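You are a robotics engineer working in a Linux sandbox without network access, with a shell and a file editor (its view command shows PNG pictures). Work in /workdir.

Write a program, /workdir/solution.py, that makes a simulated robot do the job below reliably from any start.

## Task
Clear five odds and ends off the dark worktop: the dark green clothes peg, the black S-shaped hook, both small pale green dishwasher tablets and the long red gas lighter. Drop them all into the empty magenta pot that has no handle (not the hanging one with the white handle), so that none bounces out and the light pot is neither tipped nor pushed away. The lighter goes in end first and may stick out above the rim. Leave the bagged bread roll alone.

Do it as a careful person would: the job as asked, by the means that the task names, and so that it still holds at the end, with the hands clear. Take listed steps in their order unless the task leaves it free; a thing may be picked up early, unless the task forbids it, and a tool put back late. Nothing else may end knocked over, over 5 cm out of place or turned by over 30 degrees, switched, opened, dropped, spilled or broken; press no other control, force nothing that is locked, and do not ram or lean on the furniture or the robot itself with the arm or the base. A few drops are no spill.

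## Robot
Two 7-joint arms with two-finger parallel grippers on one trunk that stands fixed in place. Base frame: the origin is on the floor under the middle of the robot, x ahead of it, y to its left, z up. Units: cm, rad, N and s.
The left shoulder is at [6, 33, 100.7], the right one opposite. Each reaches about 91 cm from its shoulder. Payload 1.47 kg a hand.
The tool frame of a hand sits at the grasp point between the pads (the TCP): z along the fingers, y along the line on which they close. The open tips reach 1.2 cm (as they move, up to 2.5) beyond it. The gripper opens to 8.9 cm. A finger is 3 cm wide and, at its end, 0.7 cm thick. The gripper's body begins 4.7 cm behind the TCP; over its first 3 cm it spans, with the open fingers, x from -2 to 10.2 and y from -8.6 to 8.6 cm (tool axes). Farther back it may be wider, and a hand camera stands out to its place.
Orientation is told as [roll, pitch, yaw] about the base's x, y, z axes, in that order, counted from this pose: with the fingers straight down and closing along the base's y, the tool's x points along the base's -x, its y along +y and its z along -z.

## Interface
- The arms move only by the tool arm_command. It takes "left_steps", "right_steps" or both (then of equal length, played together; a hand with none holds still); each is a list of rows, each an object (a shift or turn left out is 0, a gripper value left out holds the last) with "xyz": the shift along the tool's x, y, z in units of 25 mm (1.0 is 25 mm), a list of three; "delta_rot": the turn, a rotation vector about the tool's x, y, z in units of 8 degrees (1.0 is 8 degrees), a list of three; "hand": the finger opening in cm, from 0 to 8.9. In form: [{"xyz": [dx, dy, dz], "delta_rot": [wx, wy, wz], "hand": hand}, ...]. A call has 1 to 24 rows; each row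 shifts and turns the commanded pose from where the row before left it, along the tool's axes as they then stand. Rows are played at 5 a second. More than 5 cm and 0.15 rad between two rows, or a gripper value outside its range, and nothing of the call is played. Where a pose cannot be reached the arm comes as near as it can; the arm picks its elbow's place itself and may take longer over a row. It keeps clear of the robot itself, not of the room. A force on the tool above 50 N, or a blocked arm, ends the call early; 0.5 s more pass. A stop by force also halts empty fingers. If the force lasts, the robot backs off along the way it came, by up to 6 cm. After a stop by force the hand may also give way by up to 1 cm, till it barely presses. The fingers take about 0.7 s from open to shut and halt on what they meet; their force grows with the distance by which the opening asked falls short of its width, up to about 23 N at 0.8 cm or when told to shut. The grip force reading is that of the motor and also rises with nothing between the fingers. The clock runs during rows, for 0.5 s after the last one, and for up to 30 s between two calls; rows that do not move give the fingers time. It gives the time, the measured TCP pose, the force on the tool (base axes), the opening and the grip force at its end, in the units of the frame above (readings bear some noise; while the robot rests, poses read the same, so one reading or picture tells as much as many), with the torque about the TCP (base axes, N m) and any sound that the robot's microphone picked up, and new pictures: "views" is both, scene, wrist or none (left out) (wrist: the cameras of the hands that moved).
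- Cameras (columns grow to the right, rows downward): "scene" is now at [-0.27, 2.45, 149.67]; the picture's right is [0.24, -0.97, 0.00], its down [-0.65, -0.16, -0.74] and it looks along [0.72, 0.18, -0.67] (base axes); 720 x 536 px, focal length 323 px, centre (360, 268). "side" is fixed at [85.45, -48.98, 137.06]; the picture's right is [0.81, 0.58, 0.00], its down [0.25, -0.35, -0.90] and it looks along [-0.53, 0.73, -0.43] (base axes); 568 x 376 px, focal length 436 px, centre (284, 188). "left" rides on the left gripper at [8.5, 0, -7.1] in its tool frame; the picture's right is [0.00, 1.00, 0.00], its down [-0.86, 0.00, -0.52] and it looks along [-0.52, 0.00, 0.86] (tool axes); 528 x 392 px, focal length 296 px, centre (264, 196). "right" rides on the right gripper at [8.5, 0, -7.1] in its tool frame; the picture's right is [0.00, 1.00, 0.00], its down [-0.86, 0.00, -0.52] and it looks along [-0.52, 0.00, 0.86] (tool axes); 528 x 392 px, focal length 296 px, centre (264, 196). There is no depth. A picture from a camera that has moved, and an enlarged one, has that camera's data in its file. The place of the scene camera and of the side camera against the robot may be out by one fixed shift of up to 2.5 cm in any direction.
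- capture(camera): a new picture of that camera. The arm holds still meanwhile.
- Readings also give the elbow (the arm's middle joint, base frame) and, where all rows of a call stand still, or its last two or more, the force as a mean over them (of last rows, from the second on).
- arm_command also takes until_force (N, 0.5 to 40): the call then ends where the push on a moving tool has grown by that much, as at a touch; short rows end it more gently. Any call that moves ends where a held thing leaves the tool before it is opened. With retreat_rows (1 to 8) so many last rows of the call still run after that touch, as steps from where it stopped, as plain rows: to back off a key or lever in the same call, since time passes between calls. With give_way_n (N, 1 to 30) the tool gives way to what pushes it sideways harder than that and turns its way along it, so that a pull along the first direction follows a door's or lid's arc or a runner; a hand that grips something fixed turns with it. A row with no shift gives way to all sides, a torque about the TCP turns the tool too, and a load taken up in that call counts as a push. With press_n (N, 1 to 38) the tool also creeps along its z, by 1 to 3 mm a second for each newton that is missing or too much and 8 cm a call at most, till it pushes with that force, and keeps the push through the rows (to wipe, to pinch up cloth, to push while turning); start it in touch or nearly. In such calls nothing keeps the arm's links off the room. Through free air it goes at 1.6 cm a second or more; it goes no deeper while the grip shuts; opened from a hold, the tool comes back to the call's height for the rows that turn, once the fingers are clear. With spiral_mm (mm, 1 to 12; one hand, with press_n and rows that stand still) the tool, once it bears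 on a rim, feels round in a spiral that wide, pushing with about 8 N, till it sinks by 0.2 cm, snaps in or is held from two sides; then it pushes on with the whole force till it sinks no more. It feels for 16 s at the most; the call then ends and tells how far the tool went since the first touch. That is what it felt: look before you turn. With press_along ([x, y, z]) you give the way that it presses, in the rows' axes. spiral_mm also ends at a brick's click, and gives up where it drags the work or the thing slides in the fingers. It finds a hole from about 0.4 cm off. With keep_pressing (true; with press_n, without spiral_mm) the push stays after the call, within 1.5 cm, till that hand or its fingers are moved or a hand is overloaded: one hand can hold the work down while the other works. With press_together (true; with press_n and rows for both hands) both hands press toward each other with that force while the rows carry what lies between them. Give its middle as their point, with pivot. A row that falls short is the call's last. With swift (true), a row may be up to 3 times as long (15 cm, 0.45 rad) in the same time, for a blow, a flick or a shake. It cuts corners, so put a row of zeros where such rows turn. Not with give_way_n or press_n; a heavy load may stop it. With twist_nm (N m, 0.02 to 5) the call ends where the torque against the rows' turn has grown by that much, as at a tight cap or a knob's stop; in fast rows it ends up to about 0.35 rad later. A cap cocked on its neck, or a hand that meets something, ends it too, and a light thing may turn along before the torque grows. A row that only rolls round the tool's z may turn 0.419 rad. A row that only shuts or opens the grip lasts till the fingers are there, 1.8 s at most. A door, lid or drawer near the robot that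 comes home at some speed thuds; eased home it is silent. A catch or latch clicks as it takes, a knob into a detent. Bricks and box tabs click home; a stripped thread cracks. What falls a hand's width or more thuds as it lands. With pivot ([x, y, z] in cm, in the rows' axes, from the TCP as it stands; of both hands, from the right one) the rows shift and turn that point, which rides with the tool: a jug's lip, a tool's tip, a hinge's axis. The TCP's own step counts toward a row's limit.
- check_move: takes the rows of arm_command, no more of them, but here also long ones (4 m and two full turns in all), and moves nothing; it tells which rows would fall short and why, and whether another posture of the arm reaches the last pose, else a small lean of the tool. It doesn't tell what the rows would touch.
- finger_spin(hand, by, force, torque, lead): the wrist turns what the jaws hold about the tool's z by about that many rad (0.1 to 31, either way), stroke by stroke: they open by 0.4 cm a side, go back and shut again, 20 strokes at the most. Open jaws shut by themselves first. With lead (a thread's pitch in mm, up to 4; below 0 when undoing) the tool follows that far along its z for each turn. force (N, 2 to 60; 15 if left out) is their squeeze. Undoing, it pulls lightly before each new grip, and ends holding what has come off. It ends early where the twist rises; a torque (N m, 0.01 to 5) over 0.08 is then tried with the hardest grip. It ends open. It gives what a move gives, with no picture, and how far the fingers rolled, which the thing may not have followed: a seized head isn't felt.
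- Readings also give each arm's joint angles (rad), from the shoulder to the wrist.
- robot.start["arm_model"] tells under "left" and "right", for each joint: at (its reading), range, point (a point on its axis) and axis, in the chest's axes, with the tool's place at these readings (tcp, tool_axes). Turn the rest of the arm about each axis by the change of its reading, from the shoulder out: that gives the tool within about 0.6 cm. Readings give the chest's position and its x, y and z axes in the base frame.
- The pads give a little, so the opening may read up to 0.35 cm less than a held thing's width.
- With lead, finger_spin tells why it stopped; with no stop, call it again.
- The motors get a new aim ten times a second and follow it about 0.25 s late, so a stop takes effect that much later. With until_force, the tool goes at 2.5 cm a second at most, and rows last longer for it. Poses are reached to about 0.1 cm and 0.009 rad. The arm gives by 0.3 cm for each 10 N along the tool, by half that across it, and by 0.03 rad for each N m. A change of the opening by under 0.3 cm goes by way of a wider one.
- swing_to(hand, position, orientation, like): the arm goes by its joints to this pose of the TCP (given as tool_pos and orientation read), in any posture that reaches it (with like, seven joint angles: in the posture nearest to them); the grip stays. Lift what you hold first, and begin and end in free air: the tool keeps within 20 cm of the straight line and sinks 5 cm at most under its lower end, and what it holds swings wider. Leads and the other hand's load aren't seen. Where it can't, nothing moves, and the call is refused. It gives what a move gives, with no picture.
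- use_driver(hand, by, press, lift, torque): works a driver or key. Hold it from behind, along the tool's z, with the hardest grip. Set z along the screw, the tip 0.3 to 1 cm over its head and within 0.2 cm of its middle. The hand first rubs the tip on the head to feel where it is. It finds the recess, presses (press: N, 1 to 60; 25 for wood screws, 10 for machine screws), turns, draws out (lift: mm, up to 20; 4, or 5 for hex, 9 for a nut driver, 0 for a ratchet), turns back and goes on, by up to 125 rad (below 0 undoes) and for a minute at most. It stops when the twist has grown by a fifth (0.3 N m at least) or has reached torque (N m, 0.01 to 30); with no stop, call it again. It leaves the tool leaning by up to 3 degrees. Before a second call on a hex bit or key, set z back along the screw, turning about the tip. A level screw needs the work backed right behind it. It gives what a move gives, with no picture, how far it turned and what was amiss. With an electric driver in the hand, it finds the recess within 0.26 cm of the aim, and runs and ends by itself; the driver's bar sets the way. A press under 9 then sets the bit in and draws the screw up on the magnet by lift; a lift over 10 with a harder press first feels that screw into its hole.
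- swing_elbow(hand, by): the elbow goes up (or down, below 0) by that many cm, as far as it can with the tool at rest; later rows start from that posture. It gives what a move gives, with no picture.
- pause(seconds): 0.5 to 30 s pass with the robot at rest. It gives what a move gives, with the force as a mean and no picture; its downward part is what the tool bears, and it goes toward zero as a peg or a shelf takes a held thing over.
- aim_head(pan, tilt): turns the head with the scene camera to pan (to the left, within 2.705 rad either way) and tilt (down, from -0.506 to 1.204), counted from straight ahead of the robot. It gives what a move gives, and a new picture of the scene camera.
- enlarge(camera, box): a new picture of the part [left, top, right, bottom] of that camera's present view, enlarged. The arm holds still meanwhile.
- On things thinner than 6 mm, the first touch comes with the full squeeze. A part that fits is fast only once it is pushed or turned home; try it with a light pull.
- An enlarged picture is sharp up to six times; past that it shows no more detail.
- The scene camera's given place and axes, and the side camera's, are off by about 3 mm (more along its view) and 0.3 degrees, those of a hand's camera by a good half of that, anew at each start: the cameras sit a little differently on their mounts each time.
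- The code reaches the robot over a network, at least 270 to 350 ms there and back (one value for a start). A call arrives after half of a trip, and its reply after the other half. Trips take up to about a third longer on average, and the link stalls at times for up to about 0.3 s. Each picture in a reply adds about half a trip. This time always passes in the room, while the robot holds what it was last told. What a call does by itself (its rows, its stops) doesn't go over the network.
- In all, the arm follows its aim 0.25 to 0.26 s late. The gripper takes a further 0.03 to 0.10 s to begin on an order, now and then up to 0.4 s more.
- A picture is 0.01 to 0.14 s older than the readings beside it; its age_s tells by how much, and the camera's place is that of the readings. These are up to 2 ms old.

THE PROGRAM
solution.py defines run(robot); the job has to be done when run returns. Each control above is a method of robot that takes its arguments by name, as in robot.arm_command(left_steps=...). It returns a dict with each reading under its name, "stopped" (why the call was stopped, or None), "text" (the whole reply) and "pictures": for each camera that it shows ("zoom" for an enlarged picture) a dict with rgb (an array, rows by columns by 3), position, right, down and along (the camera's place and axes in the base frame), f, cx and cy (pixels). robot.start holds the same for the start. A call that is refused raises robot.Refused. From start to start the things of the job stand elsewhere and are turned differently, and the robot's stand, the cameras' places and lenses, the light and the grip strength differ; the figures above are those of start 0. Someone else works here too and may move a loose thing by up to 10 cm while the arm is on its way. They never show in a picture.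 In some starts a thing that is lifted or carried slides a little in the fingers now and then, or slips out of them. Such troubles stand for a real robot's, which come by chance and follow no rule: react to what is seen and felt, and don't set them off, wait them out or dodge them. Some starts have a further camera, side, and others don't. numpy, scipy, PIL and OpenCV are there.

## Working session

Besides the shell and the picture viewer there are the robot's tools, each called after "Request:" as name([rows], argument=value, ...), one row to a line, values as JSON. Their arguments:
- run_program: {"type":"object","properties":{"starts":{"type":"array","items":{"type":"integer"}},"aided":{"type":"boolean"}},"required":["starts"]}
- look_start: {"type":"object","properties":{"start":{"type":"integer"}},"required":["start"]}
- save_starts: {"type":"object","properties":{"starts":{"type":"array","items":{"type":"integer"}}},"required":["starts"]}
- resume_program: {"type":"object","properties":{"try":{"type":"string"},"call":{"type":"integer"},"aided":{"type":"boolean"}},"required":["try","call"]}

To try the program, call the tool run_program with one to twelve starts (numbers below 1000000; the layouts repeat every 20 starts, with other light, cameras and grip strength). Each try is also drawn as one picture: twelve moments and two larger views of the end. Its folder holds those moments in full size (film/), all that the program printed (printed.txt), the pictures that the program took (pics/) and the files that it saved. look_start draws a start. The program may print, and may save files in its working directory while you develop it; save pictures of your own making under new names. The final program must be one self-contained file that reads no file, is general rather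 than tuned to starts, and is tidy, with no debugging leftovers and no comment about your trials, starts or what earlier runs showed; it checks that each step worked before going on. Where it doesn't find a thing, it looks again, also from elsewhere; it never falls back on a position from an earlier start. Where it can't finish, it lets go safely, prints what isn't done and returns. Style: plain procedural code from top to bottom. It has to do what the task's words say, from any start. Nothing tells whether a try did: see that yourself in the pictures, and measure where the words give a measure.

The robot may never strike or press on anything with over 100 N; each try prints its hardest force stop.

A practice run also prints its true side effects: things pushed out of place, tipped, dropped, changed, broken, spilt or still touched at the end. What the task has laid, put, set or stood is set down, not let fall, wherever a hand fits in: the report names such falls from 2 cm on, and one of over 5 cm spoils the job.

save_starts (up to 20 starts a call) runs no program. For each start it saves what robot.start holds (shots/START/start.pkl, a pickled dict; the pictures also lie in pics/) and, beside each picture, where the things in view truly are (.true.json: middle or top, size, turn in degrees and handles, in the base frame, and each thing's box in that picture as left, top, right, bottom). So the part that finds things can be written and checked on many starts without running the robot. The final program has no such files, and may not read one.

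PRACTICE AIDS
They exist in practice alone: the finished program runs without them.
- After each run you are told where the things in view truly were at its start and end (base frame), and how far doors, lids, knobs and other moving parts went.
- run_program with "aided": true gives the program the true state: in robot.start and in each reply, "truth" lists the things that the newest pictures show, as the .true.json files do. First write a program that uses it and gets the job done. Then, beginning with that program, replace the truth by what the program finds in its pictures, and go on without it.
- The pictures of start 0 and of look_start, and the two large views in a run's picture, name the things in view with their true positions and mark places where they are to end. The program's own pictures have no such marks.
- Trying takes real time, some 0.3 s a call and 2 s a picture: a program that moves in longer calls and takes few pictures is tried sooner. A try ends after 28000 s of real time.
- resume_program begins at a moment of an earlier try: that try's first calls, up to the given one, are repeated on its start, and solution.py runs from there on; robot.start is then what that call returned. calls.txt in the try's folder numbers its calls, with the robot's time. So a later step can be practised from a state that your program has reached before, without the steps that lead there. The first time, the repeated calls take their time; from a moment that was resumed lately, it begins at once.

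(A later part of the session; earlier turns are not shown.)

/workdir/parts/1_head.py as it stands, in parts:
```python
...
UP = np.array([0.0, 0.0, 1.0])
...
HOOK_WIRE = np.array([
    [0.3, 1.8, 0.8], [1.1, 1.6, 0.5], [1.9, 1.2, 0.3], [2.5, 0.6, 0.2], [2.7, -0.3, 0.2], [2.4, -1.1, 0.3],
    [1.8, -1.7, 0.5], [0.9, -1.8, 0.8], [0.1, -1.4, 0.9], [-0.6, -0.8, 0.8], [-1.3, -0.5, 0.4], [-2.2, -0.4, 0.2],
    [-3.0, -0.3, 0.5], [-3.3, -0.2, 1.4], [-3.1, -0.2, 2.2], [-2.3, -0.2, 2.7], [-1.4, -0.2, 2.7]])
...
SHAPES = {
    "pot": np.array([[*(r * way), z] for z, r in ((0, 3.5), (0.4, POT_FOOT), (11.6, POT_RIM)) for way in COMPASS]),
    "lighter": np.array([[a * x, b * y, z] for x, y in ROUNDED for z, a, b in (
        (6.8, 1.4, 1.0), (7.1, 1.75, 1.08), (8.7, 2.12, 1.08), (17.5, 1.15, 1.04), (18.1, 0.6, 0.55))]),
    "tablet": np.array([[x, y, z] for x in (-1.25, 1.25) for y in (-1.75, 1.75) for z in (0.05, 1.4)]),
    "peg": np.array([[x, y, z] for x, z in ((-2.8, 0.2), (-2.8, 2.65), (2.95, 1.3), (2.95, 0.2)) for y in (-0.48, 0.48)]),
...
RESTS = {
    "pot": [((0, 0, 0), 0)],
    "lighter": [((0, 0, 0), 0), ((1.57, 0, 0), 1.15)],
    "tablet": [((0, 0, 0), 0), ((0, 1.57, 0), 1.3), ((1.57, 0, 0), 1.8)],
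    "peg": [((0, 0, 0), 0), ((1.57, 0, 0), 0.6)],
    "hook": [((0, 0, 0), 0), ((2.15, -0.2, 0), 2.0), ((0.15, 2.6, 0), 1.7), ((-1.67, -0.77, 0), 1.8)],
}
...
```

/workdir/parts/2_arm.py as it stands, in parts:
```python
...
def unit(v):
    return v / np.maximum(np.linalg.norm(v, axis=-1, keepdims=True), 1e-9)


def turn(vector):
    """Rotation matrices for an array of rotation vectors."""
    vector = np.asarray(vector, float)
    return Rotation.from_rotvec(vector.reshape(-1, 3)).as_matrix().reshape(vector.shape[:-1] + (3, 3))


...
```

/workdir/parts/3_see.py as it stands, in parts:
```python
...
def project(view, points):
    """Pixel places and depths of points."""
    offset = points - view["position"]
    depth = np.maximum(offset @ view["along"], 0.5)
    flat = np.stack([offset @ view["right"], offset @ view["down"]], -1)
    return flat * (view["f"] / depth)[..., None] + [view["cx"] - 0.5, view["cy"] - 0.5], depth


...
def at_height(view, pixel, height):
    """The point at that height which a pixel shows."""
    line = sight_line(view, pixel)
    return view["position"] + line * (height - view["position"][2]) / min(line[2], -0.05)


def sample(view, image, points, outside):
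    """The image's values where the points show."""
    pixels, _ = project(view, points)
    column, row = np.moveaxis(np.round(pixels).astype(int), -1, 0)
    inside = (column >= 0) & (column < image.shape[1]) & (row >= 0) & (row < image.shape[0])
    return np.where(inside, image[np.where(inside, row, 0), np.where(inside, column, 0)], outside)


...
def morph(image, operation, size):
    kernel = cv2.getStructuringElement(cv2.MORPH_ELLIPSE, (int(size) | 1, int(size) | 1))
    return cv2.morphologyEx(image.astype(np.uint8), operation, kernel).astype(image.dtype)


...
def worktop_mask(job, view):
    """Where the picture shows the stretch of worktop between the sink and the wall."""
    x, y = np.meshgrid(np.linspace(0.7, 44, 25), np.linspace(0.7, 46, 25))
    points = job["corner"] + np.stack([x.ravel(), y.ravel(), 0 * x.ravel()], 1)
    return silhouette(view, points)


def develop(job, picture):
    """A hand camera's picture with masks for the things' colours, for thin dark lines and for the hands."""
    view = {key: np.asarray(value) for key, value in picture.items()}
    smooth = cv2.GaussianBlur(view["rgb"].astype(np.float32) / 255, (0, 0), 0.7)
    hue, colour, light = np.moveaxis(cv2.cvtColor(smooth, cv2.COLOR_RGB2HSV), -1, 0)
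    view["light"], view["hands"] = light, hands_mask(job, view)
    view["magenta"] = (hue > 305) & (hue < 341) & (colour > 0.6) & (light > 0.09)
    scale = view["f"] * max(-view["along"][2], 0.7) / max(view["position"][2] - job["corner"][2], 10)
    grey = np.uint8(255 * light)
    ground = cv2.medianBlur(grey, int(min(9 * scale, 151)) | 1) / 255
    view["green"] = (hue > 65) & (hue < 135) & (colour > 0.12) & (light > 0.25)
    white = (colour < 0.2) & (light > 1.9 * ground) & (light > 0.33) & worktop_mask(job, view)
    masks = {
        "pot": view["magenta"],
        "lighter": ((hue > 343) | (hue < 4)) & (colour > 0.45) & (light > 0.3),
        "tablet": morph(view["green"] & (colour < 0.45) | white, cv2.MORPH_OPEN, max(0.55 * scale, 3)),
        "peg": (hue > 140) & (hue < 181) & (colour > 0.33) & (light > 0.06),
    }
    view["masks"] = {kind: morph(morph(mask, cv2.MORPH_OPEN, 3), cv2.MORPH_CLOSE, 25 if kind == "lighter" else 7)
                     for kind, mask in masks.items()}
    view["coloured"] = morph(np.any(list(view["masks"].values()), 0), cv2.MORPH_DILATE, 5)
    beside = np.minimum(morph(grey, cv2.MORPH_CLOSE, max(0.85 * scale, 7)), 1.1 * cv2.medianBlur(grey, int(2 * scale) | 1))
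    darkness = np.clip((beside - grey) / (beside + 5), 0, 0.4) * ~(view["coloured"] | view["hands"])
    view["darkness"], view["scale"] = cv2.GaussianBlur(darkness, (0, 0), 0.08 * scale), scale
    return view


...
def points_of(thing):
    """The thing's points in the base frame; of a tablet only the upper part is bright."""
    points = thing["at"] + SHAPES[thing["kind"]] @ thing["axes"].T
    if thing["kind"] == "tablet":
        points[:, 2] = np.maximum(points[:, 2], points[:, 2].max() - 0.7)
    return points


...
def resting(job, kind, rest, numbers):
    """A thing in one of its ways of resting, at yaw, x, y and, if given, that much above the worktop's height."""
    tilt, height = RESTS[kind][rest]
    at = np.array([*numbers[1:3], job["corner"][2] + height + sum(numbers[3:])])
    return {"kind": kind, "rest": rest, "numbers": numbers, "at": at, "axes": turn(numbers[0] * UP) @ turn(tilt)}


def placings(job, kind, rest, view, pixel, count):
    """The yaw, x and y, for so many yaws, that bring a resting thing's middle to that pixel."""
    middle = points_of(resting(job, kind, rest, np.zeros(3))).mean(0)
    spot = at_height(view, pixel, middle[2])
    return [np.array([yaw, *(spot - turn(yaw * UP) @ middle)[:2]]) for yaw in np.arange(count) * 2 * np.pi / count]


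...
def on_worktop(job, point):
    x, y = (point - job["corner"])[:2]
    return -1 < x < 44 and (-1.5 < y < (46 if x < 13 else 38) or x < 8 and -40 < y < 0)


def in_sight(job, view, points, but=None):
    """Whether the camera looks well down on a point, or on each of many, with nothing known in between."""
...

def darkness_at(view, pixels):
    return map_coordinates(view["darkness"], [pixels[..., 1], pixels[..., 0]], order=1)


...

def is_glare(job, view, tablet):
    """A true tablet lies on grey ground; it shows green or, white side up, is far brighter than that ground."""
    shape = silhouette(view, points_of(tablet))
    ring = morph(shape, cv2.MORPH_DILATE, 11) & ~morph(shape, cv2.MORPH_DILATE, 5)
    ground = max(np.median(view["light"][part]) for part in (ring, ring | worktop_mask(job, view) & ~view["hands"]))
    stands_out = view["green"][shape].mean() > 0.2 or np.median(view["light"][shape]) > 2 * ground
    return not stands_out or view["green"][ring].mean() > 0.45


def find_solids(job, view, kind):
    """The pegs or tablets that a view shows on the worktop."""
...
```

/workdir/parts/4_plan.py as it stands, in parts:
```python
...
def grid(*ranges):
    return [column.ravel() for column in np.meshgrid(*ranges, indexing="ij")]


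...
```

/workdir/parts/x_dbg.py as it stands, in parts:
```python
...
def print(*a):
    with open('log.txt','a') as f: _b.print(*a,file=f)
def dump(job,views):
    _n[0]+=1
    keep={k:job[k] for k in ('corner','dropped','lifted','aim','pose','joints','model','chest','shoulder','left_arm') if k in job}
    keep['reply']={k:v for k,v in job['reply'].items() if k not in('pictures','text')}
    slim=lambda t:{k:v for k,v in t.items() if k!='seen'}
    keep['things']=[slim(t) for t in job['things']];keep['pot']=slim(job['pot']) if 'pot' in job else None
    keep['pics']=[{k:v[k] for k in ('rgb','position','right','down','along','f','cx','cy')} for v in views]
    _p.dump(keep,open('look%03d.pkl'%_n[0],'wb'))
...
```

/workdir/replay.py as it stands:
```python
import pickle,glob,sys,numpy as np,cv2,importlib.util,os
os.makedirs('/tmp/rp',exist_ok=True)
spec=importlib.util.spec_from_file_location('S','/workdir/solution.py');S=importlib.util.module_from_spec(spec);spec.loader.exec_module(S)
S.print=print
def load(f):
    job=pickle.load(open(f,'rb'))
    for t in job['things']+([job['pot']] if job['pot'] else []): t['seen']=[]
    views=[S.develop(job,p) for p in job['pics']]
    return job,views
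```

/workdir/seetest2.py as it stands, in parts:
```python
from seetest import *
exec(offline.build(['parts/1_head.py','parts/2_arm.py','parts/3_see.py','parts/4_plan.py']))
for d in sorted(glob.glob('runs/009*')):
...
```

View /tmp/m.jpg

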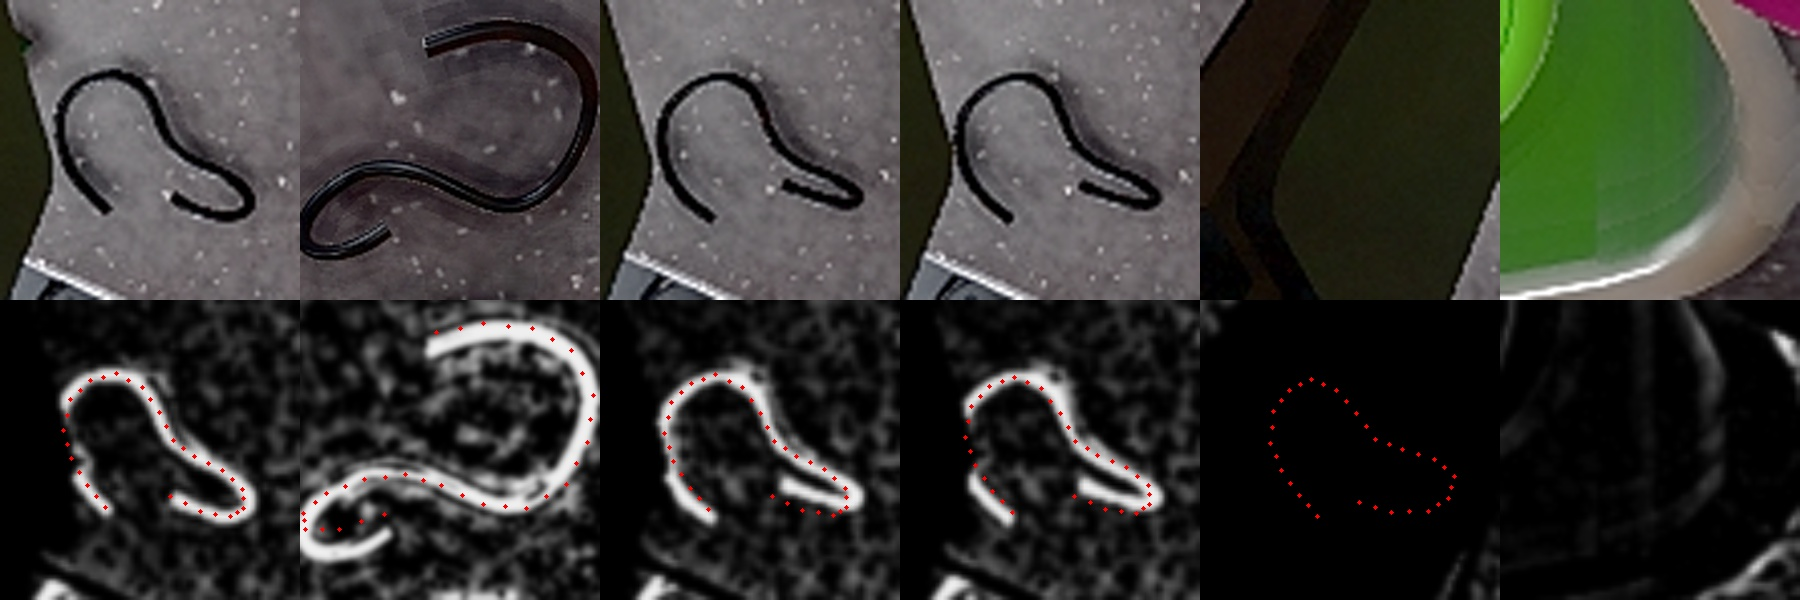

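```bash
cd /workdir && cat > /tmp/t15.py <<'EOF'
import sys; sys.path.insert(0,'/workdir')
from replay import *
from scipy.optimize import least_squares
from scipy.spatial import ConvexHull
from scipy.spatial.transform import Rotation as R
np.set_printoptions(precision=2,suppress=True,linewidth=200)
W=S.HOOK_WIRE;seg=np.linalg.norm(np.diff(W,axis=0),axis=1);com=((W[1:]+W[:-1])/2*seg[:,None]).sum(0)/seg.sum()
H=ConvexHull(W);print('com',com)
for s,e in zip(H.simplices,H.equations):
    n=e[:3];h=-(com@n+e[3]);p=com+h*n
    b=np.linalg.lstsq(np.vstack([W[s].T,np.ones(3)]),np.append(p,1),rcond=None)[0]
    if b.min()>-.15:
        ax=np.cross(n,[0,0,-1]);rv=S.unit(ax)*np.arccos(-n[2])
        print(sorted(s.tolist()),'rv',rv,'h %.2f'%h,'bary',b.min().round(2),'z0 %.2f'%(0.2-(R.from_rotvec(rv).apply(W))[:,2].min()))
# multi-view free fit of the rocked hook
V=[load('/workdir/runs/014_start58/look%03d.pkl'%i)[1][0] for i in (15,16,22,25,13)]
def pts(n): return np.array([n[1],n[2],86.5+n[5]])+S.SHAPES['hook']@(S.turn(n[0]*S.UP)@S.turn([n[3],n[4],0])).T
best=min((least_squares(lambda n:np.concatenate([.5-S.darkness_at(v,S.project(v,pts(n))[0]) for v in V]),[1.56,53.85,.4,a,b,0]) for a in (-.3,-.15,0,.15,.3) for b in (-.1,0,.1)),key=lambda r:r.cost)
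print(best.x,[(S.darkness_at(v,S.project(v,pts(best.x))[0])>.16).mean().round(2) for v in V],pts(best.x)[:17,2]-86.5)
EOF
python3 /tmp/t15.py
```

```text
com [-0.19 -0.3   0.86]
[7, 15, 16] rv [2.27 0.   0.  ] h 1.11 bary 0.17 z0 2.09
[7, 13, 14] rv [ 1.56 -0.57  0.  ] h 1.02 bary -0.07 z0 1.64
[7, 14, 15] rv [ 1.89 -0.48  0.  ] h 1.08 bary -0.02 z0 1.91
[0, 13, 14] rv [-1.49 -0.79 -0.  ] h 1.61 bary 0.05 z0 1.73
[0, 14, 15] rv [-1.94 -0.69 -0.  ] h 1.57 bary -0.09 z0 1.98
[7, 12, 13] rv [ 1.45 -0.56  0.  ] h 1.01 bary 0.17 z0 1.55
[3, 4, 16] rv [-0.56  2.52  0.  ] h 0.94 bary 0.06 z0 1.74
[3, 4, 11] rv [0. 0. 0.] h 0.66 bary 0.06 z0 0.00
[4, 5, 16] rv [0.43 2.55 0.  ] h 0.94 bary 0.18 z0 1.79
[5, 6, 16] rv [1.   2.38 0.  ] h 0.95 bary -0.14 z0 1.85
[4, 5, 11] rv [0.13 0.   0.  ] h 0.66 bary 0.03 z0 0.05
[ 1.6  53.43  0.43  0.21 -0.01 -0.45] [np.float64(0.85), np.float64(0.91), np.float64(0.94), np.float64(0.88), np.float64(0.88)] [ 0.71  0.38  0.12 -0.1  -0.28 -0.35 -0.29 -0.03  0.14  0.16 -0.18 -0.37 -0.06  0.83  1.62  2.12  2.13]
```

```bash
cd /workdir && cat > edit.py <<'EOF'
def sub(path,old,new,count=1):
    s=open(path).read()
    assert s.count(old)>=1,(path,old[:60])
    open(path,'w').write(s.replace(old,new,count))
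def between(path,a,b,new):
    s=open(path).read();i=s.index(a);j=s.index(b,i)
    open(path,'w').write(s[:i]+new+s[j:])
EOF
python3 - <<'EOF'
from edit import *
P='parts/3_see.py'
between(P,'def darkness_at','def is_glare','''def darkness_at(image, pixels):
    return map_coordinates(image, [pixels[..., 1], pixels[..., 0]], order=1)


def rocked(job, hook, change):
    """The hook shifted in x and y and turned about its middle, still resting on the worktop."""
    middle, spin = points_of(hook).mean(0), turn(change[2:])
    hook = {**hook, "at": middle + [*change[:2], 0] + spin @ (hook["at"] - middle), "axes": spin @ hook["axes"]}
    return {**hook, "at": hook["at"] + (job["corner"][2] + 0.2 - points_of(hook)[:, 2].min()) * UP}


def hook_guesses(job, view):
    """Rough placings of the hook: where it was, and each way of resting where thin dark lines crowd."""
    guesses = [old for old in job["things"] if old["kind"] == "hook"]
    crowd = cv2.GaussianBlur(np.float32(view["darkness"] > 0.2), (0, 0), 1.5 * view["scale"]) * worktop_mask(job, view)
    peaks = np.argwhere((crowd > 0.03) & (crowd == cv2.dilate(crowd, np.ones((31, 31)))))[:, ::-1]
    peaks = [peak for peak in peaks if in_sight(job, view, at_height(view, peak, job["corner"][2] + 1))]
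    shifts = np.stack(grid(*[np.linspace(-2.2, 2.2, 21) * view["scale"]] * 2), 1)
    for peak in sorted(peaks, key=lambda peak: -crowd[peak[1], peak[0]])[:4]:
        for rest in range(len(RESTS["hook"])):
            hooks = [resting(job, "hook", rest, guess) for guess in placings(job, "hook", rest, view, peak, 48)]
            wires = np.array([project(view, points_of(hook)[:len(HOOK_WIRE)])[0] for hook in hooks])
            scores = darkness_at(view["darkness"], wires[:, None] + shifts[:, None]).mean(-1)
            yaw, shift = np.unravel_index(scores.argmax(), scores.shape)
            if scores.max() > 0.17:
                guesses.append(resting(job, "hook", rest, placings(job, "hook", rest, view, peak + shifts[shift], 48)[yaw]))
    return guesses


def find_hook(job, view):
    """The hook where its wire best follows thin dark lines on the worktop, in a list of one or none."""
    def lightness(change, guess, image):
        pixels = project(view, points_of(rocked(job, guess, change)))[0]
        return np.concatenate([0.45 - darkness_at(image, pixels), 0.7 * change[2:4]])

    soft = np.maximum(0.9 * view["darkness"], cv2.GaussianBlur(
        cv2.dilate(view["darkness"], np.ones((3, 3))), (0, 0), 0.25 * view["scale"]))
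    fits = []
    for guess in hook_guesses(job, view):
        change = np.zeros(5)
        for image in (soft, view["darkness"]):
            change = least_squares(lightness, change, x_scale=[0.3, 0.3, 0.1, 0.1, 0.1], max_nfev=15, args=(guess, image)).x
        hook = rocked(job, guess, change)
        points = points_of(hook)
        pixels, depth = project(view, points)
        dark = darkness_at(view["darkness"], pixels)
        clear = in_sight(job, view, points) & ~sample(view, view["coloured"], points, True)
        breadth = np.sqrt(np.linalg.eigvalsh(np.cov(pixels.T))[0]) * depth.mean() / view["f"]
        if on_worktop(job, hook["at"]) and clear.mean() > 0.75 and (dark[clear] > 0.16).mean() > 0.88 and breadth > 0.5:
            length = np.linalg.norm(np.diff(pixels[:len(HOOK_WIRE)], axis=0), axis=1).sum()
            fits.append(((dark - 0.12).mean() * length, {**hook, "dbg": (breadth, (dark[clear] > 0.16).mean(), dark[clear].mean(), clear.mean(), change[2:4])}))
    return [max(fits, key=lambda pair: pair[0])[1]] if fits else []


''')
sub(P,'"numbers": numbers, ','')
sub(P,'''        "peg": (hue > 140) & (hue < 181) & (colour > 0.33) & (light > 0.06),
''','''        "peg": teal & morph(morph(teal & (colour > 0.33), cv2.MORPH_OPEN, 3), cv2.MORPH_DILATE, 2.4 * scale),
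''')
sub(P,'''    white = (colour''','''    teal = (hue > 140) & (hue < 181) & (colour > 0.17) & (light > 0.06)
    white = (colour''')
sub('parts/1_head.py','''((2.15, -0.2, 0), 2.0), ((0.15, 2.6, 0), 1.7), ((-1.67, -0.77, 0), 1.8)],''','''((2.2, -0.1, 0), 2.05), ((1.5, -0.55, 0), 1.6), ((0.2, 2.6, 0), 1.75), ((-1.6, -0.77, 0), 1.75)],''')
EOF
./build.sh; cat > /tmp/t16.py <<'EOF'
import sys,time; sys.path.insert(0,'/workdir')
from replay import *
from multiprocessing import Pool
def one(d):
    out=[]
    for f in sorted(glob.glob(d+'/look*.pkl'))[2:]:
        job=pickle.load(open(f,'rb'))
        if job['reply']['right_finger_gap']<4 and job['reply']['right_grasp_force']>5: continue
        v=S.develop(job,job['pics'][0])
        old=[t for t in job['things'] if t['kind']=='hook'];pegs=[t for t in job['things'] if t['kind']=='peg']
        job['things']=[t for t in job['things'] if t['kind']!='hook']
        t0=time.time();h=S.find_hook(job,v);t0=time.time()-t0
        vis=lambda t: S.in_sight(job,v,S.points_of(t)+.3*S.UP).all()
        out.append(dict(run=d[-11:],i=int(f[-7:-4]),h=h,old=[(t,vis(t)) for t in old],t=t0,dropped=job['dropped'],pegs=[(t['at'],vis(t)) for t in pegs],newpegs=[(t['at'],t['error'],t['rest']) for t in S.find_solids(job,v,'peg')]))
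    return out
R=sum(Pool(2).map(one,sorted(glob.glob('/workdir/runs/01[1-4]_*')),1),[])
pickle.dump(R,open('/tmp/hooks3.pkl','wb'))
EOF
time python3 /tmp/t16.py
```

```text
1367 solution.py
real	4m22.995s
user	7m32.087s
sys	0m32.621s
```

```bash
cd /workdir && ls && wc -l parts/* && cat /tmp/t16.py && ls -la /tmp/hooks3.pkl
```

```text
__pycache__
build.sh
calib.py
edit.py
handview.py
hookfit.py
hookfit2.py
hookrest.py
kin.py
lg.sh
lib0.py
mc.py
mont.py
offline.py
parts
parts_v1
parts_v2
parts_v3
pics
rect.py
replay.py
runs
seetest.py
seetest2.py
shots
show.py
solution.py
start0
stats.py
t1.py
t2.py
t3.py
t_slip.py
tab.py
tri.py
   94 parts/1_head.py
  139 parts/2_arm.py
  346 parts/3_see.py
  306 parts/4_plan.py
   61 parts/5_move.py
  394 parts/6_job.py
   70 parts/x_aided.py
   27 parts/x_dbg.py
   25 parts/x_survey.py
 1462 total
import sys,time; sys.path.insert(0,'/workdir')
from replay import *
from multiprocessing import Pool
def one(d):
    out=[]
    for f in sorted(glob.glob(d+'/look*.pkl'))[2:]:
        job=pickle.load(open(f,'rb'))
        if job['reply']['right_finger_gap']<4 and job['reply']['right_grasp_force']>5: continue
        v=S.develop(job,job['pics'][0])
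        old=[t for t in job['things'] if t['kind']=='hook'];pegs=[t for t in job['things'] if t['kind']=='peg']
        job['things']=[t for t in job['things'] if t['kind']!='hook']
        t0=time.time();h=S.find_hook(job,v);t0=time.time()-t0
        vis=lambda t: S.in_sight(job,v,S.points_of(t)+.3*S.UP).all()
        out.append(dict(run=d[-11:],i=int(f[-7:-4]),h=h,old=[(t,vis(t)) for t in old],t=t0,dropped=job['dropped'],pegs=[(t['at'],vis(t)) for t in pegs],newpegs=[(t['at'],t['error'],t['rest']) for t in S.find_solids(job,v,'peg')]))
    return out
R=sum(Pool(2).map(one,sorted(glob.glob('/workdir/runs/01[1-4]_*')),1),[])
pickle.dump(R,open('/tmp/hooks3.pkl','wb'))
-rw-r--r-- 1 agent agent 160246 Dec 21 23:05 /tmp/hooks3.pkl
```

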